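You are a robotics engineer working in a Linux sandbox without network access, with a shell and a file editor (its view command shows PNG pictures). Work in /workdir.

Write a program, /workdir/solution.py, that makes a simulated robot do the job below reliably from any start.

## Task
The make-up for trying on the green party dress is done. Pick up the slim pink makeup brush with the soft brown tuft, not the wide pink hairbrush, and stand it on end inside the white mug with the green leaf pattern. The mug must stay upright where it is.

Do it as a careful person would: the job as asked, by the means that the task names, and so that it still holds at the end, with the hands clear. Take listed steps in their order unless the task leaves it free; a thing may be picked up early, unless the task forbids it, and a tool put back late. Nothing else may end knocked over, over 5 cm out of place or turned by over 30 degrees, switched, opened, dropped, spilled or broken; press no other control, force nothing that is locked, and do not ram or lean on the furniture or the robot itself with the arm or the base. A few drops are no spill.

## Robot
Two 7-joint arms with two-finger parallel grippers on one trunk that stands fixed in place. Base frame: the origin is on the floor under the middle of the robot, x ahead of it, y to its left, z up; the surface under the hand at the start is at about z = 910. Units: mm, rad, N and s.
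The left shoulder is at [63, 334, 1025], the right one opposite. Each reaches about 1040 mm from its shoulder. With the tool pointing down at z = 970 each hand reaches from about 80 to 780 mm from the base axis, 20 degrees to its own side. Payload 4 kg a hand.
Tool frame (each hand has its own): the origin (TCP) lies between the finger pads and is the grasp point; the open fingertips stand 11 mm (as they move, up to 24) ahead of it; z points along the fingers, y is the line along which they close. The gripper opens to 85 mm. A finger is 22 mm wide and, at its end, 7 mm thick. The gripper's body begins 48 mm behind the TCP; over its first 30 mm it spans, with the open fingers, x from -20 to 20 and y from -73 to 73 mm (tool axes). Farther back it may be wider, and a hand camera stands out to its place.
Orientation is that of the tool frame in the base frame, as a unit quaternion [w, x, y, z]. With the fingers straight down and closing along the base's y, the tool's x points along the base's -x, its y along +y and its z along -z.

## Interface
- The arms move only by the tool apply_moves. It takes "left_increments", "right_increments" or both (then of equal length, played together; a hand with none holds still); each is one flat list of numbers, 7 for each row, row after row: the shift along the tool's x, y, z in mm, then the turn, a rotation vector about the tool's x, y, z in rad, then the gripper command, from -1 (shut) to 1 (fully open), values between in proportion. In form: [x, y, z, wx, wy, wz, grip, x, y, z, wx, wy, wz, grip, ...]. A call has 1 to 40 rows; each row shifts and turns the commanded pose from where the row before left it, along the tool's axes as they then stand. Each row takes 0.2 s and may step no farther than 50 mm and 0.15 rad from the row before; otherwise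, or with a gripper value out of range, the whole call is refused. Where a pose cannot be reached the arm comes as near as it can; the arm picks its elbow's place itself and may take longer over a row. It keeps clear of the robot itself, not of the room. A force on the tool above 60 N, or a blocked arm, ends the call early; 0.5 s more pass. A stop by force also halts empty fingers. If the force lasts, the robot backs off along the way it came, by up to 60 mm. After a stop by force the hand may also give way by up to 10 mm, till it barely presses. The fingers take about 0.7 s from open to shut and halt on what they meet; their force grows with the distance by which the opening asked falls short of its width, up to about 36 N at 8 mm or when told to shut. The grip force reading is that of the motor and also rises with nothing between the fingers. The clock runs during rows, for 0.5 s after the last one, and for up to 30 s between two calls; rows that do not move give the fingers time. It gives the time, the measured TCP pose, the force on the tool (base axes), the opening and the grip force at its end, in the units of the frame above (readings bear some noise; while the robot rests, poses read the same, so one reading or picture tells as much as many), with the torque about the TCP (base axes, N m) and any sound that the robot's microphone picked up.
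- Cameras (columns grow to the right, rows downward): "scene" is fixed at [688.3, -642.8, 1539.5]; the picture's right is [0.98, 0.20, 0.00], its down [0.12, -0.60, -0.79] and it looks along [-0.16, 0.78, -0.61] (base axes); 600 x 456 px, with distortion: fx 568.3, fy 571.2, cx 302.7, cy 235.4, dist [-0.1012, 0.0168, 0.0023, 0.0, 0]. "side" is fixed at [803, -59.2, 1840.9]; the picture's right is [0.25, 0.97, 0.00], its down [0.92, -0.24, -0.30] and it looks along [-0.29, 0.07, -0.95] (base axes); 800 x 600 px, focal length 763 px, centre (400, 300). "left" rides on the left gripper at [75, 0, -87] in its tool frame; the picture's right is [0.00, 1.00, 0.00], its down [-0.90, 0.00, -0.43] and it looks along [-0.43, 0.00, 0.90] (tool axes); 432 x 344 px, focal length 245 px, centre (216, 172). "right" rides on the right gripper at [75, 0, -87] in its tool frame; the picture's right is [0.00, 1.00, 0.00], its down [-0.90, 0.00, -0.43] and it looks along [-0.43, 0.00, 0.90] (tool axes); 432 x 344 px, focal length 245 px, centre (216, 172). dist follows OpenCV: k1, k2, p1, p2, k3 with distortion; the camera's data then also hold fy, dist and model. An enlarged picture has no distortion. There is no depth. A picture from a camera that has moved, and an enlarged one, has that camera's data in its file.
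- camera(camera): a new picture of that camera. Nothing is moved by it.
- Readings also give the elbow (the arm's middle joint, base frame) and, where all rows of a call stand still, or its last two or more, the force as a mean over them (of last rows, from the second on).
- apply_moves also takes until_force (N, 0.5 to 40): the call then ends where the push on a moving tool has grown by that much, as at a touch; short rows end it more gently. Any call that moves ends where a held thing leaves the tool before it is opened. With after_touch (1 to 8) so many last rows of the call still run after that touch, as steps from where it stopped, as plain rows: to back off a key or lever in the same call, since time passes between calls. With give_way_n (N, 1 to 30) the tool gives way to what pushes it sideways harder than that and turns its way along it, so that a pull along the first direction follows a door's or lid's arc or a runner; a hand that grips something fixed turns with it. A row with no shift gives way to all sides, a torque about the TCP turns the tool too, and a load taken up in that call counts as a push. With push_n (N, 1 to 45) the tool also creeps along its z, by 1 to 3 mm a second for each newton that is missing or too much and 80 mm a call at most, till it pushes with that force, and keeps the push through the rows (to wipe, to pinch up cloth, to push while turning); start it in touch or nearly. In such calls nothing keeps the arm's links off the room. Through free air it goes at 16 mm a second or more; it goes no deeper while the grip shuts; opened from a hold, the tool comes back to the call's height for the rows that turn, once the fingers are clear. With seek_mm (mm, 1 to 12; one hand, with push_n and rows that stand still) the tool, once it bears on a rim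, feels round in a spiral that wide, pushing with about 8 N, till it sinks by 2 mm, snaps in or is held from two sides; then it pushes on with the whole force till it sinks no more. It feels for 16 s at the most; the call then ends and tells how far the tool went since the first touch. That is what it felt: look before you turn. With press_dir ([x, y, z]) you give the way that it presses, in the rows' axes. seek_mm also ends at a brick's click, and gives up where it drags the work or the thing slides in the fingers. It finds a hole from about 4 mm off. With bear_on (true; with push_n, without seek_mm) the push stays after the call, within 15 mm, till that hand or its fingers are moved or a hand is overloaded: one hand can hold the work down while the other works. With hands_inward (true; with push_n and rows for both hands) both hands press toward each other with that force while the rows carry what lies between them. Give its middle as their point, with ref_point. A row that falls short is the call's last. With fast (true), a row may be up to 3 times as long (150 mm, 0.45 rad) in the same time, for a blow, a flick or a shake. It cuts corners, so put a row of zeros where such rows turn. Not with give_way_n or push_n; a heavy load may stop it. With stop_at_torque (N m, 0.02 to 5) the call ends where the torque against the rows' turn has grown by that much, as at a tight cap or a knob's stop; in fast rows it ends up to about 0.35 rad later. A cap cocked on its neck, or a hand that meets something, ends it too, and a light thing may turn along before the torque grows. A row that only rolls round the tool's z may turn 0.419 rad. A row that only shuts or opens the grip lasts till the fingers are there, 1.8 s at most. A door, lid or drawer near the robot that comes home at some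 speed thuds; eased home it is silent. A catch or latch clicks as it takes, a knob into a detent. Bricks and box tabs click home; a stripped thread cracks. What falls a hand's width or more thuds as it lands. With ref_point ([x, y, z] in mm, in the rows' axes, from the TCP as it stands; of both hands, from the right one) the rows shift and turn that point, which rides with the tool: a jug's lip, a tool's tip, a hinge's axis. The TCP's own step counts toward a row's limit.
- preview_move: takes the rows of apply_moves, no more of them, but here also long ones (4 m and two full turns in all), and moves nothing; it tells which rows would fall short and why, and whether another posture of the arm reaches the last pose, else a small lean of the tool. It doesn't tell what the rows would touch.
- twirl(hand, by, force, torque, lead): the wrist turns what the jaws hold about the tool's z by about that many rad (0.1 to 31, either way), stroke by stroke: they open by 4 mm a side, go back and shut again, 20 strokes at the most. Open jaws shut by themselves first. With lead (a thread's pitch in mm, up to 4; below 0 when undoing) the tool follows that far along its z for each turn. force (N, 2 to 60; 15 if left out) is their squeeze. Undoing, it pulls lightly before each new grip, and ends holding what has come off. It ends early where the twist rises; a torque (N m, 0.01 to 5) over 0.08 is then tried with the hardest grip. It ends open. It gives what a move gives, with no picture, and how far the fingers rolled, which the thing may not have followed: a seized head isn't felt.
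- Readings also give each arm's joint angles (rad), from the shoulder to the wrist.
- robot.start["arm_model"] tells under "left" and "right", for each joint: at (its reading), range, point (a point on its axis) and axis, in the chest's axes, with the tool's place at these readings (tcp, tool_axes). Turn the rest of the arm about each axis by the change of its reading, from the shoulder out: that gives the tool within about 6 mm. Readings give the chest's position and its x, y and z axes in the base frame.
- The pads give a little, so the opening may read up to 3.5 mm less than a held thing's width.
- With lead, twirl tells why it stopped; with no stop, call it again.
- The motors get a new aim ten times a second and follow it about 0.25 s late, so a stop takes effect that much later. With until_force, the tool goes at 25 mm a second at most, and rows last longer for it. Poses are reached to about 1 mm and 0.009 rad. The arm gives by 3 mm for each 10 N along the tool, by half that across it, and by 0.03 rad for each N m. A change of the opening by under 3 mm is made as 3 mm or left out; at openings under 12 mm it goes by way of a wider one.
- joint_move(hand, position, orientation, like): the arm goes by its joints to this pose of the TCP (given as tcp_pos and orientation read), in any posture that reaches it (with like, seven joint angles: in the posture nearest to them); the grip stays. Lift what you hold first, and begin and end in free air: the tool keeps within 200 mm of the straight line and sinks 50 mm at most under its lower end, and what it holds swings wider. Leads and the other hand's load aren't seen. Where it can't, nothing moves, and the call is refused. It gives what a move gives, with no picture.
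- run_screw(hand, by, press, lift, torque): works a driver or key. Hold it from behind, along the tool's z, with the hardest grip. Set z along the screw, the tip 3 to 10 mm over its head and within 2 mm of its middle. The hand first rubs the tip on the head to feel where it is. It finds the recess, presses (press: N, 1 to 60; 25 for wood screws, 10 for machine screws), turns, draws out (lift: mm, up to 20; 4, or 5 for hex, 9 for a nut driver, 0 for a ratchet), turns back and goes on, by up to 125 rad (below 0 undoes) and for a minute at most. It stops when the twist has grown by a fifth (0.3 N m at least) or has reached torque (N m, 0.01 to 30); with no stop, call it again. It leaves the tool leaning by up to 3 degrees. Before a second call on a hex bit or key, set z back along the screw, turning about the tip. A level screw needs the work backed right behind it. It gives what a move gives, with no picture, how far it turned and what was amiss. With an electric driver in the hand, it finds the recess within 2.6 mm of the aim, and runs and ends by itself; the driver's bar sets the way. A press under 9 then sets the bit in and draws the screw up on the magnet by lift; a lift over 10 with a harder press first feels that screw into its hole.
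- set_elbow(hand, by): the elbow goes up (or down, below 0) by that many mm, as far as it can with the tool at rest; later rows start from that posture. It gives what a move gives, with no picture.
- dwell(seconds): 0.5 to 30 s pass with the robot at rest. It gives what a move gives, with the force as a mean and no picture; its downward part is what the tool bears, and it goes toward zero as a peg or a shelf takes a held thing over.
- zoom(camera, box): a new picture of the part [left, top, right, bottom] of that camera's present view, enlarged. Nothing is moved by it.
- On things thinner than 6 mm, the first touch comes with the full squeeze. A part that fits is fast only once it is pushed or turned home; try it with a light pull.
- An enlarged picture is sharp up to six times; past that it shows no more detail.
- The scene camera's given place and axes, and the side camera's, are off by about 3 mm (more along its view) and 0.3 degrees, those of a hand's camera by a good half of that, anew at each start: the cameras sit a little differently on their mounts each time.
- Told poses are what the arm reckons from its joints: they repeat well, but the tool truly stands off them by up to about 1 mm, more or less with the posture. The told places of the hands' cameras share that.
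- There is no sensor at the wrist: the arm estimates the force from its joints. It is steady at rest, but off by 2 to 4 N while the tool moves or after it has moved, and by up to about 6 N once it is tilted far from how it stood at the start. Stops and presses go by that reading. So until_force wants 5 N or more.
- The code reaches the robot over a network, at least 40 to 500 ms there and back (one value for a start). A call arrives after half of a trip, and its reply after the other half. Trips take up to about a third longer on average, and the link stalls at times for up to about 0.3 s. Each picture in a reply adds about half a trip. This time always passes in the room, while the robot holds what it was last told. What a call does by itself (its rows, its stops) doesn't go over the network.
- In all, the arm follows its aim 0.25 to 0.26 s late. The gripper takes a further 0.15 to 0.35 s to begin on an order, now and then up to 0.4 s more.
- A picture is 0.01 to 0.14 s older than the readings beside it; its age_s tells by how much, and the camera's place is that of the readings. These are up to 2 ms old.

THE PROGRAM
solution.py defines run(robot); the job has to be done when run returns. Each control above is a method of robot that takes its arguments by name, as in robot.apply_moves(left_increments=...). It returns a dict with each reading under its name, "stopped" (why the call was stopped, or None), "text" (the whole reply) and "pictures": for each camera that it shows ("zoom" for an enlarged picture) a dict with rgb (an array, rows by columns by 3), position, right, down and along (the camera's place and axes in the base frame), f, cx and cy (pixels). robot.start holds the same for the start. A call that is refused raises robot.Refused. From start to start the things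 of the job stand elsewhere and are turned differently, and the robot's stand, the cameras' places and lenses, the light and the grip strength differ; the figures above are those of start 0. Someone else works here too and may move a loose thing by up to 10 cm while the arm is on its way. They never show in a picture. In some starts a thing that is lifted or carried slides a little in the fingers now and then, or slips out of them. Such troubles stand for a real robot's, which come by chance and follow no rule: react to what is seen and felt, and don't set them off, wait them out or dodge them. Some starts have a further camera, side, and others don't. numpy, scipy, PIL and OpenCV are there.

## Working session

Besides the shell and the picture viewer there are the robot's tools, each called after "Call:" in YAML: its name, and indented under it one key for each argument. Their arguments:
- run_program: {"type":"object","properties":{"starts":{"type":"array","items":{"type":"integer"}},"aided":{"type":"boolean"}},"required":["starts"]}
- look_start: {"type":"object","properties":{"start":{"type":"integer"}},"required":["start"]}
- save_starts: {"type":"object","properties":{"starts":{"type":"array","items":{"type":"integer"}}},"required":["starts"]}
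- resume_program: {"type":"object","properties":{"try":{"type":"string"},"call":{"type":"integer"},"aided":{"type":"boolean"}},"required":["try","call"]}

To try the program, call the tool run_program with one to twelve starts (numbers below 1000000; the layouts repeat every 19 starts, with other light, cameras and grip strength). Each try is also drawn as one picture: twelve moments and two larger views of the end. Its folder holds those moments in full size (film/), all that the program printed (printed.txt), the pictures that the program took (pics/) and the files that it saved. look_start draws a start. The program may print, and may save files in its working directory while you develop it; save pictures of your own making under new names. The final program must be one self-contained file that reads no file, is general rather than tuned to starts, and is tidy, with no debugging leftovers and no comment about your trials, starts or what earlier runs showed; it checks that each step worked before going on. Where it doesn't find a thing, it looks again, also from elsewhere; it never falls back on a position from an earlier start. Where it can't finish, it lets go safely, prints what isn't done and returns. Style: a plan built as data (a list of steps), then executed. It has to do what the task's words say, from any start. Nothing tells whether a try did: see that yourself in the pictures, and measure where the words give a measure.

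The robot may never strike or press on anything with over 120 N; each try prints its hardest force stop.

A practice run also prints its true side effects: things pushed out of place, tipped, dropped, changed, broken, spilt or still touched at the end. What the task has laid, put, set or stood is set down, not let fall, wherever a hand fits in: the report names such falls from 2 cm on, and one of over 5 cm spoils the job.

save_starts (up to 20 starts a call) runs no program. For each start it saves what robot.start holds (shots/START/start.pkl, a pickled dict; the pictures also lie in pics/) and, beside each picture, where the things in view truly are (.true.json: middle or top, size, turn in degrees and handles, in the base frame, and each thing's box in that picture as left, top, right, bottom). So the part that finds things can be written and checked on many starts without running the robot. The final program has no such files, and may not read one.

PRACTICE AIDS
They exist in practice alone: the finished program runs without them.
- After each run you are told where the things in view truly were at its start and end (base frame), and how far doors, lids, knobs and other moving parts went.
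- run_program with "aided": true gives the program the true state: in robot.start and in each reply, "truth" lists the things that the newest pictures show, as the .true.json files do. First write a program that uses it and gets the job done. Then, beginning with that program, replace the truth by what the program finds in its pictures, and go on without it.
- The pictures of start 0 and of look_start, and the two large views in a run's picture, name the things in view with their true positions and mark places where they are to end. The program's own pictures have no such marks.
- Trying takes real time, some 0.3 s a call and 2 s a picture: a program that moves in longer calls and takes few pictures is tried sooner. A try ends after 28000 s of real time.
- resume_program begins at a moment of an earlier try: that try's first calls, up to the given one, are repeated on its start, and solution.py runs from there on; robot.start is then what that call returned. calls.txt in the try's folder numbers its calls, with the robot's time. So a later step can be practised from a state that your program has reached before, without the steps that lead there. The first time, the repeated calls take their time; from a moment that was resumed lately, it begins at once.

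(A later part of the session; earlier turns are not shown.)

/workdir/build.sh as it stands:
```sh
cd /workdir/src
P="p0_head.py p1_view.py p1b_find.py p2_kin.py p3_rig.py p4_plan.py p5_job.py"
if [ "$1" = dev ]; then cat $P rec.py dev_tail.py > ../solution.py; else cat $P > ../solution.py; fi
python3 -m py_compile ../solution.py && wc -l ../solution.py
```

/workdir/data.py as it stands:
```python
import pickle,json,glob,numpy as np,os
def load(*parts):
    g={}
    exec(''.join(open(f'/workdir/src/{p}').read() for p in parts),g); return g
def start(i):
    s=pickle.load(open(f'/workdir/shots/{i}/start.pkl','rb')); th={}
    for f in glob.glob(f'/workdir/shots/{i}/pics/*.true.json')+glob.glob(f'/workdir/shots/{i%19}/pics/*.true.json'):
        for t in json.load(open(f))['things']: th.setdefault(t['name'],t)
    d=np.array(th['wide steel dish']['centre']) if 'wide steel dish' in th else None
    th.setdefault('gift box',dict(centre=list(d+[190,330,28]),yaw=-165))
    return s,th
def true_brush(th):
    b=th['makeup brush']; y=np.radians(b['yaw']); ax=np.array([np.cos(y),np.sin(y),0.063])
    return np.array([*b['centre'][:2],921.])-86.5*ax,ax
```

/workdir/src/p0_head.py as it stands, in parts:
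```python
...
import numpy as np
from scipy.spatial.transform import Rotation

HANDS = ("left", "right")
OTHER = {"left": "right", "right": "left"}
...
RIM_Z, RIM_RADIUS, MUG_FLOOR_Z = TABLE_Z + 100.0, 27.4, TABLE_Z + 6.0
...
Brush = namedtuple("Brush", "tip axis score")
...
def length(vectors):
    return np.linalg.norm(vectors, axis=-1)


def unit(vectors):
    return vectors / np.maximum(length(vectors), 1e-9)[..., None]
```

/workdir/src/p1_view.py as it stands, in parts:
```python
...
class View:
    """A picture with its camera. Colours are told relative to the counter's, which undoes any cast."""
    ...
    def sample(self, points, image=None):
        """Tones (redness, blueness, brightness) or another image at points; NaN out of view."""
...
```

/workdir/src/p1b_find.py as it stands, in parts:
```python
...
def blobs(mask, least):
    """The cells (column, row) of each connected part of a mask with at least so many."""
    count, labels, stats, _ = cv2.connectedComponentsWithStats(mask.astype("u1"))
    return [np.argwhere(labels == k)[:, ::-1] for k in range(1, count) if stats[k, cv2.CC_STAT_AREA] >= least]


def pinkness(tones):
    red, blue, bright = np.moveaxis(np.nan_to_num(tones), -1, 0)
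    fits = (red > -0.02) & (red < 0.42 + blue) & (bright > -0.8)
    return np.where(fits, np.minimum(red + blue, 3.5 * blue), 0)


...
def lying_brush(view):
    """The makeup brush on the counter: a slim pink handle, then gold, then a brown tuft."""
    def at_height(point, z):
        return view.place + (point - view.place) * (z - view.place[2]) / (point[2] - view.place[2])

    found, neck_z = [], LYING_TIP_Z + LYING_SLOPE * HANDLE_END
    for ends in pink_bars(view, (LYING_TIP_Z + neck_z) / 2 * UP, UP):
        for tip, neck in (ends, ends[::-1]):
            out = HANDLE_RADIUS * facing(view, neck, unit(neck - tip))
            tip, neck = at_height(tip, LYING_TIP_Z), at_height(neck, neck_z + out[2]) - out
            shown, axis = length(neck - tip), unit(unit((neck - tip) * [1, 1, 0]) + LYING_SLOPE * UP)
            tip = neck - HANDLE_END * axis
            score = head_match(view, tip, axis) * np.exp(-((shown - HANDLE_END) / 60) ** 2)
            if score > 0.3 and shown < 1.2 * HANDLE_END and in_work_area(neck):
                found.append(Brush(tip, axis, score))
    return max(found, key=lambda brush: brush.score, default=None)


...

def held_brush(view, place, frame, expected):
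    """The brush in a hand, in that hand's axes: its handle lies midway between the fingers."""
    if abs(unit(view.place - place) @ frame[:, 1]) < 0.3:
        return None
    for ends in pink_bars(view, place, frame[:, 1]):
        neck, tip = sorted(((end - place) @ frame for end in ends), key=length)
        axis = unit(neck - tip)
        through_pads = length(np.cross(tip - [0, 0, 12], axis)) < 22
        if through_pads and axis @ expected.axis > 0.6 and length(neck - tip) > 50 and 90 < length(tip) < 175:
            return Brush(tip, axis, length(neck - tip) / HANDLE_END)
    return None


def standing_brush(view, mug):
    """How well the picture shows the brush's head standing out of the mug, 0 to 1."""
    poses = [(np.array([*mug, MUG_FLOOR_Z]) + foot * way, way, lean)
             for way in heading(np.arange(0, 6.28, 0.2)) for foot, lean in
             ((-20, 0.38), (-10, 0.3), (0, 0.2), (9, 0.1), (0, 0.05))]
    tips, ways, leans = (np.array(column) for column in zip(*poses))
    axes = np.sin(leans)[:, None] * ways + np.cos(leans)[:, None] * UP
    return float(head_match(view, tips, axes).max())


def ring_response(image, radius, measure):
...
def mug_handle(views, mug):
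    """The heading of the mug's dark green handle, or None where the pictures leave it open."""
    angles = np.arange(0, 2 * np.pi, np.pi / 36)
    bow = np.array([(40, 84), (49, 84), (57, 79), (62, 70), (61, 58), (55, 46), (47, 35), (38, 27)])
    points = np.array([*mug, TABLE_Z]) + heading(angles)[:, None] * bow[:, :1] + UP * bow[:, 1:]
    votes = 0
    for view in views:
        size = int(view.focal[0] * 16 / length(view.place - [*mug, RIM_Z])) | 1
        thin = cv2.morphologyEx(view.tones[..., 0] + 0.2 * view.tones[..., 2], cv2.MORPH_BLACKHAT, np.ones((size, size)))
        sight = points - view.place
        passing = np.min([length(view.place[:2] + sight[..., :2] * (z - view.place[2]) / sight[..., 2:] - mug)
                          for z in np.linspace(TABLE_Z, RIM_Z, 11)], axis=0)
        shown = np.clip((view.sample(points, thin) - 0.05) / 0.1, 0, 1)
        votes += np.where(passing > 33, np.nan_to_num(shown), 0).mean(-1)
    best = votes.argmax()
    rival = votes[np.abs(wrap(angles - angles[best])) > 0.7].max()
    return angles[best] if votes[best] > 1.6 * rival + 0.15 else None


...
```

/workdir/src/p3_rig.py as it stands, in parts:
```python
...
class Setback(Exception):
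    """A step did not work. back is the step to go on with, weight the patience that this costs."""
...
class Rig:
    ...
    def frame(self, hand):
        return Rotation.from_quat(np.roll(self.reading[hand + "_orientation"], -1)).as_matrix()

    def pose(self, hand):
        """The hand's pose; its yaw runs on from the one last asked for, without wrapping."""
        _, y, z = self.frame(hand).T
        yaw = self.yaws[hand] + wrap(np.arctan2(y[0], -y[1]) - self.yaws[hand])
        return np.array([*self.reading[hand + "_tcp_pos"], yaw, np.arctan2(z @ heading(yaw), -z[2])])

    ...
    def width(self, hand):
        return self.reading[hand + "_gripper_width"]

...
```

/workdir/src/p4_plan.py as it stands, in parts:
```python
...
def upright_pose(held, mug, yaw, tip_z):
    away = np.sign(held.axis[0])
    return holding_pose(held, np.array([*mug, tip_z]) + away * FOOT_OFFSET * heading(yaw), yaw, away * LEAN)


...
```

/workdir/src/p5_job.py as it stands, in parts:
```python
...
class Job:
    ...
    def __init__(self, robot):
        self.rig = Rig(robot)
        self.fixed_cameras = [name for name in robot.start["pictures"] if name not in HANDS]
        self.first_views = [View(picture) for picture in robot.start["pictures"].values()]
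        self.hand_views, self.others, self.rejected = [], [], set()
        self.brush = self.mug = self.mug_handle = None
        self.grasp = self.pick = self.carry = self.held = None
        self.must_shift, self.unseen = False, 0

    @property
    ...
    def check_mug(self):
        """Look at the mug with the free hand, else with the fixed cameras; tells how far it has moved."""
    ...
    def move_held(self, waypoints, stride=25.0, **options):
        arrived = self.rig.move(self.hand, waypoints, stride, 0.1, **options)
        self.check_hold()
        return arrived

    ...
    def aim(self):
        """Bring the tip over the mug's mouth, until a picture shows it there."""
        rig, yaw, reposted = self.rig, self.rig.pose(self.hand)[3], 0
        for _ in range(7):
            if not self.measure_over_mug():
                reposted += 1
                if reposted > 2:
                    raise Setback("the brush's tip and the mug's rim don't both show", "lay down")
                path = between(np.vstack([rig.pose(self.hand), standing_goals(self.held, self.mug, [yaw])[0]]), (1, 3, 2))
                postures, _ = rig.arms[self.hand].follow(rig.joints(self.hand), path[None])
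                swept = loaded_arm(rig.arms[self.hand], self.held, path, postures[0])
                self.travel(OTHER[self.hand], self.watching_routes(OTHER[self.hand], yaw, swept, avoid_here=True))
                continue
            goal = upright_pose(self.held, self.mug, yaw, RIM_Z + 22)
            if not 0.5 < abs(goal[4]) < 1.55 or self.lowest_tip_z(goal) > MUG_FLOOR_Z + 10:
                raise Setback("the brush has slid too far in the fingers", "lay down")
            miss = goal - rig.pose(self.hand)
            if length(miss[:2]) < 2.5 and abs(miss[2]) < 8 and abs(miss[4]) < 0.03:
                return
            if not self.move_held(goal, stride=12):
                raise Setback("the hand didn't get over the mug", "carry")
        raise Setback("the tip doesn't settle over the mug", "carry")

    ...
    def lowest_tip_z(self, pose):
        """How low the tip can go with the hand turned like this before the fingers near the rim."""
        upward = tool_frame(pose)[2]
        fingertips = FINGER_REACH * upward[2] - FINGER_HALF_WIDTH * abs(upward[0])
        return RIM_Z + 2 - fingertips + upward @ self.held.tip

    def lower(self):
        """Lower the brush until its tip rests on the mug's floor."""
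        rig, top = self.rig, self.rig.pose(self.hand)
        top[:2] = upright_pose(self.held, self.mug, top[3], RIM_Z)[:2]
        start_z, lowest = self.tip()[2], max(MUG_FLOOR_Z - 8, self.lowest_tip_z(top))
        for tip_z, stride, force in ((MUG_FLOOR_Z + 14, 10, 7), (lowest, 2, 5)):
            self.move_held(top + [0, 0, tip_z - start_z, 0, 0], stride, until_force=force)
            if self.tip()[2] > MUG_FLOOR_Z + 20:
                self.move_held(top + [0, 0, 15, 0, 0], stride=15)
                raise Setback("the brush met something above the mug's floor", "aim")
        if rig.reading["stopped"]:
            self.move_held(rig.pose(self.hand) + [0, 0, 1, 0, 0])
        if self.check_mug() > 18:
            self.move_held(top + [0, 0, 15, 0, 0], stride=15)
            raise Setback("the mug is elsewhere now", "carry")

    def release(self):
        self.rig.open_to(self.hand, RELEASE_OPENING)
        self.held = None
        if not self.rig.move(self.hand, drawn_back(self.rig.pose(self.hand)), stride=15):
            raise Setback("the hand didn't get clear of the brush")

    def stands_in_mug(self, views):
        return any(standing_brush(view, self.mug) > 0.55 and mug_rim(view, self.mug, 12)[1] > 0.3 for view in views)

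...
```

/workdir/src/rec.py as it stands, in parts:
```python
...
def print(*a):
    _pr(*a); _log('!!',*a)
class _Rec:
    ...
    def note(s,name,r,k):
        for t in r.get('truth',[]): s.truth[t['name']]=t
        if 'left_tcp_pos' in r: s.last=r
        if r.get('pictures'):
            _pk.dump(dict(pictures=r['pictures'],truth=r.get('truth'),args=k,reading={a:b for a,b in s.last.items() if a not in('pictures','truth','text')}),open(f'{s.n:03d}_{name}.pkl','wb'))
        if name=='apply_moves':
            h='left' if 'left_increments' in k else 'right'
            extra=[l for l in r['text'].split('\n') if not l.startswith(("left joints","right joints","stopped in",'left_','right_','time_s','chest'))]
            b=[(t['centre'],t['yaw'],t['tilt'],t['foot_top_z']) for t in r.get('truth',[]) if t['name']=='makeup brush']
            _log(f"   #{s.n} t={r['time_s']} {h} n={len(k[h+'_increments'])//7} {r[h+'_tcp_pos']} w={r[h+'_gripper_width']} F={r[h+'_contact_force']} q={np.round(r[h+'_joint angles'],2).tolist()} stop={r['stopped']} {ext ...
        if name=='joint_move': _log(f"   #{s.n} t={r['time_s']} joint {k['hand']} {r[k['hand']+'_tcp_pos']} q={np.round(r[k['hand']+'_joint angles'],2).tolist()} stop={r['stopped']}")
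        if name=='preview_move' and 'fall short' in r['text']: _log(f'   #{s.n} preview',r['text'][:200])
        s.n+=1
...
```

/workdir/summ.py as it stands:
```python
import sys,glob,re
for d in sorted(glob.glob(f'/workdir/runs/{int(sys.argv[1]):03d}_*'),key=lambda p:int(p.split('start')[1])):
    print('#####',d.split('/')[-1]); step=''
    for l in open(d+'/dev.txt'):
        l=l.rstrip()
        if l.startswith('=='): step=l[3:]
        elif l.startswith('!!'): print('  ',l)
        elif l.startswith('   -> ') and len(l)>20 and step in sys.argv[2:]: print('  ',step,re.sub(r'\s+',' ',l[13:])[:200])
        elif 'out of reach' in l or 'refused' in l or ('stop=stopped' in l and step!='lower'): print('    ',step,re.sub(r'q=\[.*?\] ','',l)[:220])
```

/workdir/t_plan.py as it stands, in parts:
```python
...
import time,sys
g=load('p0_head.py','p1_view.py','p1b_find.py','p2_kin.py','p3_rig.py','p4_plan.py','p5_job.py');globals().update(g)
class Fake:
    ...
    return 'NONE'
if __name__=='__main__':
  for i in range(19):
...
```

View /workdir/v.png

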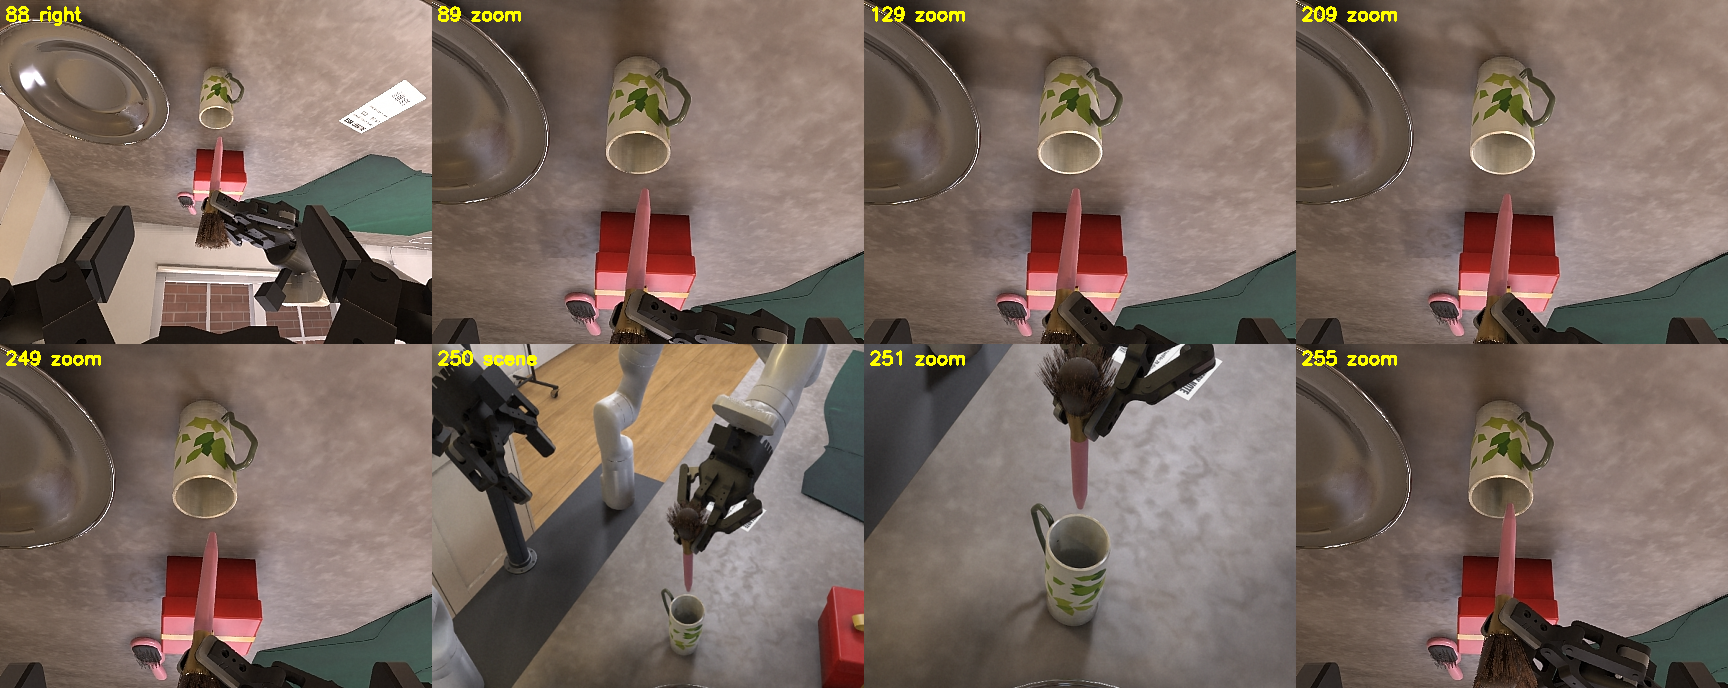

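```bash
cd /workdir && cat > held_data.py <<'E'
from data import *
import re
g=load('p0_head.py','p1_view.py','p1b_find.py','p2_kin.py');globals().update(g)
def cases(pattern='runs/0*'):
    for d in sorted(glob.glob(pattern)):
        if not os.path.exists(d+'/dev.txt'): continue
        step='';nom=None;hand=None;n=0;spans=[]
        for l in open(d+'/dev.txt'):
            if l.startswith('=='): step=l[3:].strip(); first=n
            m=re.match(r'   #(\d+) t',l)
            if m: n=int(m[1])
            m=re.search(r"Grasp\(hand='(\w+)'",l)
            if m: hand=m[1]
            m=re.search(r'held \[(.*?)\] (\S+)',l)
            if m and step=='take':
                a=np.radians(float(m[2])); nom=Brush(np.array(m[1].split(),float),np.array([np.sin(a),0,-np.cos(a)]),1)
            if step=='aim' and l.startswith('   ->'): spans.append((first,n+9,hand,nom))
        for a,b,hand,nom in spans:
            for f in sorted(glob.glob(d+'/*_zoom.pkl')):
                k=int(os.path.basename(f)[:3])
                if a<k<b:
                    r=pickle.load(open(f,'rb')); rd=r['reading']
                    if rd[hand+'_gripper_width']>30 or rd[hand+'_tcp_pos'][2]<1110: continue
                    p=pickle.load(open(f'{d}/{k-1:03d}_camera.pkl','rb')); cam=r['args']['camera']
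                    v=View(r['pictures']['zoom'],View(p['pictures'][cam]).counter)
                    tz=[t['foot_top_z'][0] for t in (r['truth'] or []) if t['name']=='makeup brush']
                    yield f'{d[5:]}/{k} {cam}',v,np.array(rd[hand+'_tcp_pos']),Rotation.from_quat(np.roll(rd[hand+'_orientation'],-1)).as_matrix(),nom,(tz or [np.nan])[0]
if __name__=='__main__':
    tiles=[]
    for name,v,place,frame,nom,tz in cases():
        s,t=np.mgrid[-25:125:1.,-25:26:1.][...,None]
        pts=place+(nom.tip+s*nom.axis+t*np.cross(nom.axis,[0,1,0]))@frame.T
        T=v.sample(pts); im=np.nan_to_num(v.sample(pts,v.rgb)).astype('u1')[::-1]
        P=pinkness(T); k=np.argmax(P[45:100].mean(0)); c=T[40:105,k]
        print(name,'off',k-25,'across %.2f'%abs(unit(v.place-place)@frame[:,1]),np.nanpercentile(c,[10,90],axis=0).T.round(2).tolist())
        tiles.append(np.vstack([im,np.repeat(np.clip(P*500,0,255).astype('u1')[::-1,:,None],3,2)]))
    cv2.imwrite('v.png',cv2.resize(np.hstack(tiles[:36])[...,::-1],None,fx=1,fy=1.5))
E
python3 held_data.py | awk 'NR%2==1'
```

```text
007_start1/161 right off -7 across 0.92 [[0.34, 0.38], [0.13, 0.17], [-0.34, -0.29]]
007_start18/38 right off -7 across 0.63 [[0.36, 0.39], [0.18, 0.21], [-0.13, -0.08]]
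007_start4/67 right off 3 across 0.90 [[0.32, 0.37], [0.12, 0.18], [-0.23, -0.15]]
007_start4/76 right off 6 across 0.60 [[0.34, 0.36], [0.18, 0.2], [-0.23, -0.19]]
008_start0/66 right off -4 across 0.84 [[0.34, 0.37], [0.16, 0.19], [-0.04, 0.07]]
008_start11/36 right off 0 across 0.77 [[0.34, 0.39], [0.09, 0.12], [-0.37, -0.24]]
008_start12/36 left off -1 across 0.84 [[0.24, 0.31], [0.18, 0.21], [0.12, 0.42]]
008_start3/36 left off 0 across 0.87 [[0.32, 0.34], [0.13, 0.14], [0.26, 0.33]]
008_start6/62 right off -3 across 0.90 [[0.34, 0.36], [0.17, 0.2], [-0.07, -0.03]]
009_start10/91 scene off -12 across 0.32 [[0.33, 0.36], [0.09, 0.13], [-0.37, -0.3]]
009_start10/131 scene off -13 across 0.31 [[0.32, 0.37], [0.1, 0.12], [-0.38, -0.31]]
009_start10/171 scene off -11 across 0.37 [[0.33, 0.35], [0.11, 0.13], [-0.36, -0.29]]
009_start10/211 scene off -11 across 0.36 [[0.33, 0.36], [0.1, 0.12], [-0.36, -0.29]]
009_start10/251 scene off -13 across 0.35 [[0.33, 0.35], [0.1, 0.13], [-0.37, -0.29]]
009_start10/259 right off -6 across 0.79 [[0.34, 0.39], [0.11, 0.15], [-0.08, 0.08]]
009_start2/54 scene off -4 across 0.29 [[0.31, 0.33], [0.28, 0.3], [0.16, 0.19]]
009_start2/61 right off 4 across 0.83 [[0.25, 0.39], [0.09, 0.11], [-0.41, -0.24]]
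009_start5/85 right off -4 across 0.92 [[0.3, 0.32], [0.2, 0.23], [0.27, 0.34]]
009_start7/85 right off -3 across 0.88 [[0.27, 0.28], [0.26, 0.28], [0.22, 0.27]]
009_start8/28 right off 6 across 0.82 [[0.33, 0.35], [0.17, 0.19], [-0.09, -0.03]]
009_start9/28 right off 9 across 0.76 [[0.29, 0.38], [0.07, 0.11], [-0.43, -0.33]]
009_start9/32 side off -1 across 0.17 [[-0.01, 0.29], [-0.04, 0.21], [-1.39, 0.01]]
009_start9/41 right off -4 across 0.65 [[0.36, 0.39], [0.23, 0.26], [-0.18, -0.14]]
```

View /workdir/v.png

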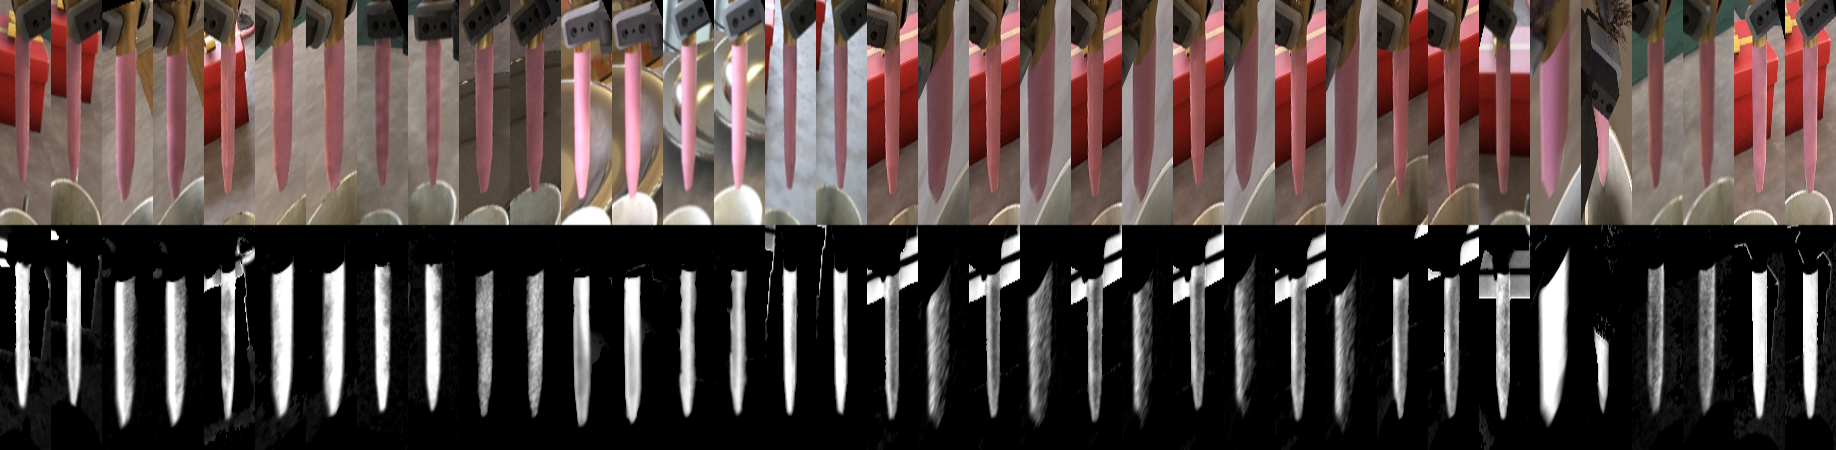

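```bash
cd /workdir && python3 - <<'E'
def sub(f,a,b,n=1):
    s=open(f).read(); assert s.count(a)>=1,(f,a); open(f,'w').write(s.replace(a,b))
f='src/p1b_find.py'
s=open(f).read()
a=s.index('def held_brush'); b=s.index('def standing_brush')
s=s[:a]+'''def held_brush(view, place, frame, expected):
    """The brush in a hand, in that hand's axes: a slim pink bar in the plane midway between the fingers."""
    if abs(unit(view.place - place) @ frame[:, 1]) < 0.36:
        return None
    sideways = np.cross(expected.axis, [0, 1, 0])
    along, aside = np.mgrid[-50:105, -85:86][..., None]
    plane = expected.tip + along * expected.axis + aside * sideways
    tones = view.sample(place + plane @ frame.T)
    pink = cv2.morphologyEx((pinkness(tones) > 0.13).astype("u1"), cv2.MORPH_OPEN, np.ones((3, 3)))
    for cells in sorted(blobs(cv2.morphologyEx(pink, cv2.MORPH_TOPHAT, np.ones((1, 30))), 300), key=len, reverse=True):
        rows = np.unique(cells[:, 1])
        slope, offset = theilslopes([cells[cells[:, 1] == row, 0].mean() for row in rows], rows)[:2]
        end = rows[0]
        tip, axis = plane[end, 0] + (offset + slope * end) * sideways, unit(expected.axis + slope * sideways)
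        beyond = view.sample(place + (tip - np.arange(4, 12)[:, None] * axis) @ frame.T)
        ends_here = np.isfinite(beyond).all() and pinkness(beyond).mean() < 0.1
        through_pads = length(np.cross(tip - [0, 0, 12], axis)) < 22
        if len(rows) > 35 and ends_here and through_pads and 75 < length(tip) < 175:
            return Brush(tip, axis, expected.score)
    return None


'''+s[b:]
open(f,'w').write(s)
sub('src/p0_head.py',"from scipy.spatial.transform import Rotation\n","from scipy.spatial.transform import Rotation\nfrom scipy.stats import theilslopes\n")
E
cat > t_held.py <<'E'
from held_data import *
import sys
for name,v,place,frame,nom,tz in cases(*sys.argv[1:]):
    h=held_brush(v,place,frame,nom)
    ac=abs(unit(v.place-place)@frame[:,1])
    if h is None: print(name,'None across %.2f'%ac); continue
    d=h.tip-nom.tip
    print(name,'across %.2f'%ac,'along %.1f side %.1f turn %.1f'%(d@nom.axis,d@np.cross(nom.axis,[0,1,0]),np.degrees(np.cross(nom.axis,h.axis)[1])),'z err %.1f'%((place+frame@h.tip)[2]-tz))
E
python3 t_held.py
```

```text
007_start1/161 right across 0.92 along 3.0 side -3.0 turn 0.0 z err -2.2
007_start1/164 right across 0.90 along 5.0 side -2.5 turn 0.0 z err 0.0
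007_start18/38 right across 0.63 along -10.0 side -3.0 turn 0.0 z err -7.8
007_start18/41 right across 0.63 along -8.0 side -3.3 turn -0.4 z err -5.7
007_start4/67 right across 0.90 along -5.0 side -1.5 turn 0.0 z err -4.1
007_start4/73 right across 0.60 along -3.0 side 1.3 turn -0.8 z err -3.5
007_start4/76 right across 0.60 along -2.0 side 1.8 turn -0.8 z err -2.1
008_start0/62 right across 0.87 along -0.0 side -0.0 turn 0.0 z err -2.1
008_start0/66 right across 0.84 along 1.0 side -0.5 turn 0.0 z err -1.9
008_start11/32 right across 0.78 along -2.0 side -0.0 turn 0.0 z err -2.2
008_start11/36 right across 0.77 along -2.0 side -1.0 turn -0.6 z err -2.8
008_start12/32 left across 0.84 along -9.0 side -4.2 turn 0.4 z err -8.1
008_start12/36 left across 0.84 along -7.0 side -5.0 turn 0.0 z err -6.0
008_start3/32 left across 0.88 along -3.0 side -1.5 turn -0.6 z err -1.4
008_start3/36 left across 0.87 along -1.0 side -2.1 turn -0.7 z err 0.7
008_start6/57 right across 0.92 along -2.0 side -0.5 turn 0.0 z err -2.1
008_start6/62 right across 0.90 along -1.0 side -1.0 turn 0.0 z err -0.7
009_start10/89 right across 0.82 along -4.0 side -0.5 turn 0.0 z err -5.0
009_start10/91 scene None across 0.32
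009_start10/129 right across 0.83 along -3.0 side -1.0 turn 0.0 z err -4.7
009_start10/131 scene None across 0.31
009_start10/169 right across 0.79 along -6.0 side -1.8 turn -0.4 z err -5.2
009_start10/171 scene across 0.37 along 1.0 side -10.2 turn -2.3 z err 2.7
009_start10/209 right across 0.80 along 3.0 side -1.0 turn 0.0 z err -3.8
009_start10/211 scene None across 0.36
009_start10/249 right across 0.80 along -5.0 side -2.8 turn -0.4 z err -3.8
009_start10/251 scene None across 0.35
009_start10/255 right across 0.76 along -4.0 side -2.9 turn -1.1 z err -3.9
009_start10/259 right across 0.79 along -3.0 side -2.4 turn -0.4 z err -3.0
009_start2/52 right across 0.94 along -4.0 side -1.5 turn 0.0 z err -4.8
009_start2/54 scene None across 0.29
009_start2/56 side None across 0.31
009_start2/61 right across 0.83 along 1.0 side -1.6 turn -0.1 z err 0.1
009_start2/65 right across 0.83 along -0.0 side -1.9 turn -0.4 z err -0.2
009_start5/85 right across 0.92 along -4.0 side -0.0 turn 0.0 z err -2.7
009_start5/89 right across 0.91 along -4.0 side -0.0 turn 0.0 z err -2.5
009_start7/85 right across 0.88 along -2.0 side 0.0 turn 0.0 z err -2.7
009_start7/89 right across 0.87 along -1.0 side -0.3 turn -0.4 z err -1.4
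009_start8/28 right across 0.82 along 3.0 side 3.0 turn 0.0 z err 1.1
009_start8/32 right across 0.80 along 4.0 side 2.5 turn 0.0 z err 1.3
009_start9/28 right across 0.76 along 1.0 side 3.0 turn 0.0 z err -2.4
009_start9/30 scene across 0.65 along 17.0 side -3.3 turn 2.4 z err 14.2
009_start9/32 side None across 0.17
009_start9/37 right across 0.68 along -1.0 side -2.1 turn -0.7 z err -3.7
009_start9/41 right across 0.65 along 0.0 side -2.6 turn -1.3 z err -3.3
009_start9/45 right across 0.65 along -1.0 side -1.7 turn -0.9 z err -4.0
```

```bash
cd /workdir && python3 - <<'E'
def sub(f,a,b,n=1):
    s=open(f).read(); assert s.count(a)>=1,(f,a); open(f,'w').write(s.replace(a,b))
sub('src/p1b_find.py',"        end = rows[0]\n","        end = rows[0] + 3\n")
sub('src/p1b_find.py',"np.arange(4, 12)[:, None]","np.arange(7, 14)[:, None]")
f='src/p5_job.py'
sub(f,"""            if not 0.5 < abs(goal[4]) < 1.55 or self.lowest_tip_z(goal) > MUG_FLOOR_Z + 10:
                raise Setback("the brush has slid too far in the fingers", "lay down")
""","""            if not 0.5 < abs(goal[4]) < 1.55:
                raise Setback("the brush has turned too far in the fingers", "lay down")
""")
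sub(f,"if length(miss[:2]) < 2.5 and abs(miss[2]) < 8 and abs(miss[4]) < 0.03:","if length(miss[:2]) < 3.5 and abs(miss[2]) < 12 and abs(miss[4]) < 0.05:")
s=open(f).read()
a=s.index('    def lower(self)'); b=s.index('    def release')
s=s[:a]+'''    def lower(self):
        """Lower the brush until its tip is felt, or seen, to be on the mug's floor."""
        rig, top = self.rig, self.rig.pose(self.hand)
        top[:2] = upright_pose(self.held, self.mug, top[3], RIM_Z)[:2]
        start_z, lowest = self.tip()[2], self.lowest_tip_z(top)
        for tip_z, stride in ((MUG_FLOOR_Z + 14, 10), (MUG_FLOOR_Z - 12, 2), (MUG_FLOOR_Z - 12, 2)):
            self.move_held(top + [0, 0, max(tip_z, lowest) - start_z, 0, 0], stride, until_force=self.touch + stride / 5)
            touched, height = bool(rig.reading["stopped"]), self.tip()[2] - MUG_FLOOR_Z
            if (touched and not 8 < height < 45) or height < lowest - MUG_FLOOR_Z + 2:
                break
        if touched and height > 30:
            self.touch += 1
            setback = Setback("the brush met something above the mug's floor", "aim", weight=2)
        elif not touched and height > 12:
            setback = Setback("the brush has slid too far in the fingers", "lay down")
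        elif self.check_mug() > 18:
            setback = Setback("the mug is elsewhere now", "carry")
        else:
            self.move_held(rig.pose(self.hand) + [0, 0, 1.0 * touched, 0, 0])
            return
        self.move_held(top + [0, 0, 15, 0, 0], stride=15)
        raise setback

'''+s[b:]
open(f,'w').write(s)
sub(f,"self.must_shift, self.unseen = False, 0\n","self.must_shift, self.unseen, self.touch = False, 0, 5.0\n")
E
sh build.sh dev
```

```text
1249 ../solution.py
```

Call:
run_program:
  starts: [13,14,15,16,17,19]
  aided: true

```text
start 13: the program ran to its end; ended at 96 s after 67 calls; force stops 0; side effects: none; picture: runs/010_start13/film.png
truly, at the start (base frame, mm): makeup brush middle [505.0, 36.0, 926.0], turned 125.0 degrees; leaf mug top [334.0, -246.0, 916.0], turned 126.0 degrees; leaf-pattern mug middle [323.0, -232.0, 960.0], turned 126.0 degrees; delivery note middle [470.0, 270.0, 911.0], its own corners [[411.0, 328.0, 910.0], [392.0, 240.0, 910.0], [529.0, 211.0, 910.0], [548.0, 299.0, 910.0]], 100% lying open; cutlery chest top drawer middle [491.0, 52.0, 770.0], slid to 0.0 (shut 0.0, open 400.0); wide steel dish middle [610.0, -320.0, 930.0], turned 180.0 degrees; gift box lid middle [800.0, 10.0, 1007.0], turned -165.0 degrees; gift box middle [800.0, 10.0, 958.0], turned -165.0 degrees
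truly, at the end (base frame, mm): makeup brush middle [332.0, -259.0, 998.0], turned -68.0 degrees; leaf mug top [334.0, -246.0, 916.0], turned 126.0 degrees; leaf-pattern mug middle [323.0, -232.0, 960.0], turned 126.0 degrees; wide steel dish middle [610.0, -320.0, 930.0], turned 180.0 degrees; cutlery chest top drawer middle [491.0, 52.0, 770.0], slid to 0.0 (shut 0.0, open 400.0)
truly, parts that move: cutlery chest top drawer slides from 0 (shut) to 400 (open) mm: 0 at the start, 0 to 0 on the way, 0 at the end; cutlery chest middle drawer slides from 0 (shut) to 400 (open) mm: 0 at the start, 0 to 0 on the way, 0 at the end
take: the brush doesn't show under the hand
Done: the makeup brush stands in the leaf mug.

start 14: the program ran to its end; ended at 54 s after 43 calls; force stops 0; side effects: none; picture: runs/010_start14/film.png
truly, at the start (base frame, mm): makeup brush middle [370.0, 43.0, 926.0], turned 158.0 degrees; leaf mug top [287.0, -124.0, 916.0], turned 104.0 degrees; leaf-pattern mug middle [283.0, -106.0, 960.0], turned 104.0 degrees; wide steel dish middle [560.0, -270.0, 930.0], turned 180.0 degrees; delivery note middle [420.0, 320.0, 911.0], its own corners [[361.0, 379.0, 910.0], [342.0, 291.0, 910.0], [479.0, 261.0, 910.0], [498.0, 349.0, 910.0]], 100% lying open; cutlery chest top drawer middle [441.0, 103.0, 770.0], slid to 0.0 (shut 0.0, open 400.0); gift box lid middle [750.0, 60.0, 1007.0], turned -165.0 degrees
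truly, at the end (base frame, mm): makeup brush middle [284.0, -132.0, 1000.0], turned -97.0 degrees; leaf mug top [287.0, -124.0, 916.0], turned 104.0 degrees; leaf-pattern mug middle [283.0, -106.0, 960.0], turned 104.0 degrees; cutlery chest top drawer middle [441.0, 103.0, 770.0], slid to 0.0 (shut 0.0, open 400.0); wide steel dish middle [560.0, -270.0, 930.0], turned 180.0 degrees; delivery note middle [420.0, 320.0, 911.0], its own corners [[361.0, 379.0, 910.0], [342.0, 291.0, 910.0], [479.0, 261.0, 910.0], [498.0, 349.0, 910.0]], 100% lying open
truly, parts that move: cutlery chest top drawer slides from 0 (shut) to 400 (open) mm: 0 at the start, 0 to 0 on the way, 0 at the end; cutlery chest middle drawer slides from 0 (shut) to 400 (open) mm: 0 at the start, 0 to 0 on the way, 0 at the end
Done: the makeup brush stands in the leaf mug.

start 15: the program ran to its end; ended at 52 s after 44 calls; force stops 0; side effects: none; picture: runs/010_start15/film.png
truly, at the start (base frame, mm): makeup brush middle [318.0, 32.0, 926.0], turned -21.0 degrees; leaf mug top [604.0, -136.0, 916.0], turned 75.0 degrees; delivery note middle [420.0, 220.0, 911.0], its own corners [[361.0, 278.0, 910.0], [342.0, 190.0, 910.0], [479.0, 161.0, 910.0], [498.0, 249.0, 910.0]], 100% lying open; leaf-pattern mug middle [609.0, -119.0, 960.0], turned 75.0 degrees; wide steel dish middle [560.0, -370.0, 930.0], turned 180.0 degrees; cutlery chest top drawer middle [441.0, 2.0, 770.0], slid to 0.0 (shut 0.0, open 400.0); gift box lid middle [750.0, -40.0, 1007.0], turned -165.0 degrees; gift box middle [750.0, -40.0, 958.0], turned -165.0 degrees
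truly, at the end (base frame, mm): makeup brush middle [611.0, -141.0, 999.0], turned -21.0 degrees; leaf mug top [604.0, -136.0, 916.0], turned 75.0 degrees; gift box lid middle [750.0, -40.0, 1007.0], turned -165.0 degrees; leaf-pattern mug middle [608.0, -119.0, 960.0], turned 75.0 degrees; gift box middle [750.0, -40.0, 958.0], turned -165.0 degrees; wide steel dish middle [560.0, -370.0, 930.0], turned 180.0 degrees; delivery note middle [420.0, 220.0, 911.0], its own corners [[361.0, 278.0, 910.0], [342.0, 190.0, 910.0], [479.0, 161.0, 910.0], [498.0, 249.0, 910.0]], 100% lying open; cutlery chest top drawer middle [441.0, 2.0, 770.0], slid to 0.0 (shut 0.0, open 400.0)
truly, parts that move: cutlery chest top drawer slides from 0 (shut) to 400 (open) mm: 0 at the start, 0 to 0 on the way, 0 at the end
Done: the makeup brush stands in the leaf mug.

start 16: the program ran to its end; ended at 66 s after 45 calls; force stops 0; side effects: none; picture: runs/010_start16/film.png
truly, at the start (base frame, mm): makeup brush middle [362.0, -45.0, 926.0], turned -23.0 degrees; leaf mug top [416.0, 77.0, 916.0], turned -24.0 degrees; leaf-pattern mug middle [433.0, 70.0, 960.0], turned -24.0 degrees; wide steel dish middle [510.0, -270.0, 930.0], turned 180.0 degrees; delivery note middle [370.0, 320.0, 911.0], its own corners [[311.0, 379.0, 910.0], [292.0, 291.0, 910.0], [429.0, 261.0, 910.0], [448.0, 349.0, 910.0]], 100% lying open; gift box lid middle [700.0, 60.0, 1007.0], turned -165.0 degrees; gift box middle [700.0, 60.0, 958.0], turned -165.0 degrees; cutlery chest top drawer middle [391.0, 103.0, 770.0], slid to 0.0 (shut 0.0, open 400.0)
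truly, at the end (base frame, mm): makeup brush middle [424.0, 78.0, 999.0], turned 1.0 degrees; leaf mug top [416.0, 77.0, 916.0], turned -24.0 degrees; leaf-pattern mug middle [433.0, 70.0, 960.0], turned -24.0 degrees; delivery note middle [370.0, 320.0, 911.0], its own corners [[311.0, 379.0, 910.0], [292.0, 291.0, 910.0], [429.0, 261.0, 910.0], [448.0, 349.0, 910.0]], 100% lying open; gift box lid middle [700.0, 60.0, 1007.0], turned -165.0 degrees; cutlery chest top drawer middle [391.0, 103.0, 770.0], slid to 0.0 (shut 0.0, open 400.0); gift box middle [700.0, 60.0, 958.0], turned -165.0 degrees; wide steel dish middle [510.0, -270.0, 930.0], turned 180.0 degrees
truly, parts that move: cutlery chest top drawer slides from 0 (shut) to 400 (open) mm: 0 at the start, 0 to 0 on the way, 0 at the end; cutlery chest middle drawer slides from 0 (shut) to 400 (open) mm: 0 at the start, 0 to 0 on the way, 0 at the end
Done: the makeup brush stands in the leaf mug.

start 17: the program ran to its end; ended at 54 s after 48 calls; force stops 0; side effects: none; picture: runs/010_start17/film.png
truly, at the start (base frame, mm): makeup brush middle [327.0, 119.0, 926.0], turned 109.0 degrees; leaf mug top [612.0, 5.0, 916.0], turned -57.0 degrees; leaf-pattern mug middle [622.0, -10.0, 960.0], turned -57.0 degrees; delivery note middle [470.0, 270.0, 911.0], its own corners [[411.0, 329.0, 910.0], [392.0, 241.0, 910.0], [529.0, 211.0, 910.0], [548.0, 299.0, 910.0]], 100% lying open; wide steel dish middle [610.0, -320.0, 930.0], turned 180.0 degrees; cutlery chest top drawer middle [491.0, 53.0, 770.0], slid to 0.0 (shut 0.0, open 400.0); gift box lid middle [800.0, 10.0, 1007.0], turned -165.0 degrees; gift box middle [800.0, 10.0, 958.0], turned -165.0 degrees
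truly, at the end (base frame, mm): makeup brush middle [612.0, -4.0, 1000.0], turned -70.0 degrees; leaf mug top [612.0, 5.0, 916.0], turned -57.0 degrees; leaf-pattern mug middle [622.0, -10.0, 960.0], turned -57.0 degrees; delivery note middle [470.0, 270.0, 911.0], its own corners [[411.0, 329.0, 910.0], [392.0, 241.0, 910.0], [529.0, 211.0, 910.0], [548.0, 299.0, 910.0]], 100% lying open; gift box lid middle [800.0, 10.0, 1007.0], turned -165.0 degrees; gift box middle [800.0, 10.0, 958.0], turned -165.0 degrees; cutlery chest top drawer middle [491.0, 53.0, 770.0], slid to 0.0 (shut 0.0, open 400.0); wide steel dish middle [610.0, -320.0, 930.0], turned 180.0 degrees
truly, parts that move: cutlery chest top drawer slides from 0 (shut) to 400 (open) mm: 0 at the start, 0 to 0 on the way, 0 at the end
Done: the makeup brush stands in the leaf mug.

start 19: the program ran to its end; ended at 157 s after 103 calls; force stops 0; side effects: none; picture: runs/010_start19/film.png
truly, at the start (base frame, mm): makeup brush middle [774.0, 104.0, 926.0], turned -24.0 degrees; leaf mug top [582.0, -147.0, 916.0], turned -15.0 degrees; delivery note middle [470.0, 220.0, 911.0], its own corners [[411.0, 278.0, 910.0], [392.0, 190.0, 910.0], [529.0, 161.0, 910.0], [548.0, 249.0, 910.0]], 100% lying open; leaf-pattern mug middle [599.0, -152.0, 960.0], turned -15.0 degrees; wide steel dish middle [610.0, -370.0, 930.0], turned 180.0 degrees; gift box lid middle [800.0, -40.0, 1007.0], turned -165.0 degrees
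truly, at the end (base frame, mm): makeup brush middle [578.0, -154.0, 999.0], turned -118.0 degrees; leaf mug top [582.0, -147.0, 916.0], turned -15.0 degrees; leaf-pattern mug middle [599.0, -152.0, 960.0], turned -15.0 degrees; gift box lid middle [800.0, -40.0, 1007.0], turned -165.0 degrees; gift box middle [800.0, -40.0, 958.0], turned -165.0 degrees; delivery note middle [469.0, 221.0, 911.0], its own corners [[407.0, 277.0, 910.0], [393.0, 188.0, 910.0], [531.0, 165.0, 910.0], [545.0, 254.0, 910.0]], 100% lying open; wide steel dish middle [610.0, -370.0, 930.0], turned 180.0 degrees
lay down: the brush left the fingers
Done: the makeup brush stands in the leaf mug.
```

```bash
cd /workdir && python3 summ.py 10 aim lower | cut -c1-230; echo; grep -v preview runs/010_start19/dev.txt | sed 's/q=\[[^]]*\]//' | grep -A3 -E "== (lay down|choose)" | cut -c1-260 | head -40
```

```text
##### 010_start13
   !! take: the brush doesn't show under the hand
   aim  mug [ 329.4 -248.3] err [-4.6 -2.3] held [96.3 0. 81.8] -57.6 tip [ 329.3 -244.2 1032.9]
   lower  held [96.3 0. 81.8] -57.6 tip [ 329.2 -244.9 914.8]
   !! Done: the makeup brush stands in the leaf mug.
##### 010_start14
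   aim  mug [ 286. -126.3] err [-1. -2.3] held [-104.2 0. 62.3] 67.9 tip [ 286.5 -120.4 1033.4]
   lower  held [-104.2 0. 62.3] 67.9 tip [ 287.2 -121.2 918.2]
   !! Done: the makeup brush stands in the leaf mug.
##### 010_start15
   aim  mug [ 606.8 -133.1] err [2.8 2.9] held [92.2 0. 83.1] -57.4 tip [ 602.3 -131. 1031.6]
   lower  held [92.2 0. 83.1] -57.4 tip [ 602.5 -131.6 913.2]
   !! Done: the makeup brush stands in the leaf mug.
##### 010_start16
   aim  mug [418.1 79.7] err [2.1 2.7] held [106.1 0. 64.4] -67.1 tip [ 413.9 79.1 1032.8]
   lower  held [106.1 0. 64.4] -67.1 tip [413.7 79.6 917.3]
   !! Done: the makeup brush stands in the leaf mug.
##### 010_start17
   aim  mug [608. 7.7] err [-4. 2.7] held [117.5 0. 16.9] -86.2 tip [ 606.6 13. 1032.7]
   lower  held [117.5 0. 16.9] -86.2 tip [606.7 12.6 916.4]
   !! Done: the makeup brush stands in the leaf mug.
##### 010_start19
     lay down    #24 t=36.1 left n=22 [744.5, 120.3, 1060.0] w=0.0 F=[0.1, -1.7, -0.9] stop=stopped in row 4 (left hand): the held thing left the tool; the commanded pose is now the measured one [] [([736.0, 128.0, 926.0], -24.0, 
   !! lay down: the brush left the fingers
   aim  mug [ 584.5 -146.7] err [2.5 0.3] held [-107.3 0. 21.7] 86.2 tip [ 585.4 -142.8 1035. ]
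   lower  held [-107.3 0. 21.7] 86.2 tip [ 585.5 -142. 924.6]
   !! Done: the makeup brush stands in the leaf mug.

== choose
   #9 t=15.3 right n=4 [463.8, -146.4, 1193.3] w=85.2 F=[0.7, 0.9, 1.0]  stop=None [] [([774.0, 104.0, 926.0], -24.0, 0, [910.0, 941.0])]
   -> cpu 3.4 Grasp(hand='left', station=62.0, side=-1, slant=-0.45) shift=True costs 1.27 1.50 lift 1120 stage [ 4.2808e+02  1.1001e+02  9.9938e+02 -1.2200e+00  4.5000e-01]
== approach
--
== lay down
   #24 t=36.1 left n=22 [744.5, 120.3, 1060.0] w=0.0 F=[0.1, -1.7, -0.9]  stop=stopped in row 4 (left hand): the held thing left the tool; the commanded pose is now the measured one [] [([736.0, 128.0, 926.0], -24.0, 18, [906.0, 945.0])]
   -> cpu 0.2
!! lay down: the brush left the fingers
--
== choose
   #38 t=61.2 right n=4 [464.5, -147.8, 1193.8] w=85.2 F=[1.4, 2.2, 0.6]  stop=None [] [([736.0, 128.0, 926.0], -24.0, 18, [906.0, 945.0])]
   -> cpu 3.7 Grasp(hand='left', station=82.0, side=-1, slant=-0.45) shift=True costs 1.22 0.80 lift 1010 stage [ 4.8429e+02  1.4033e+02  9.9938e+02 -1.2000e+00  4.5000e-01]
== approach
--
== lay down
   #53 t=83.8 left n=13 [510.2, 166.1, 962.5] w=14.0 F=[1.1, -0.6, -1.3]  stop=None [] [([524.0, 161.0, 948.0], -23.0, 18, [926.0, 971.0])]
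   #54 t=86.4 left n=9 [511.3, 165.6, 939.8] w=14.0 F=[-0.2, 0.1, 2.9]  stop=None [] [([525.0, 161.0, 926.0], -24.0, 18, [906.0, 946.0])]
   #55 t=88.3 left n=3 [510.9, 165.6, 937.1] w=43.6 F=[1.0, -0.3, 1.2]  stop=None [] [([525.0, 161.0, 926.0], -23.0, 18, [906.0, 947.0])]
--
== choose
   #69 t=111.6 right n=4 [376.5, -146.8, 1260.0] w=85.2 F=[2.1, 1.7, 0.2]  stop=None [] [([525.0, 161.0, 926.0], -23.0, 18, [906.0, 947.0])]
   -> cpu 1.7 Grasp(hand='left', station=116.0, side=-1, slant=0.0) shift=False costs 0.81 1.47 lift 1060 stage [ 585.04 -141.11 1167.8    -1.81    1.39]
== approach
```

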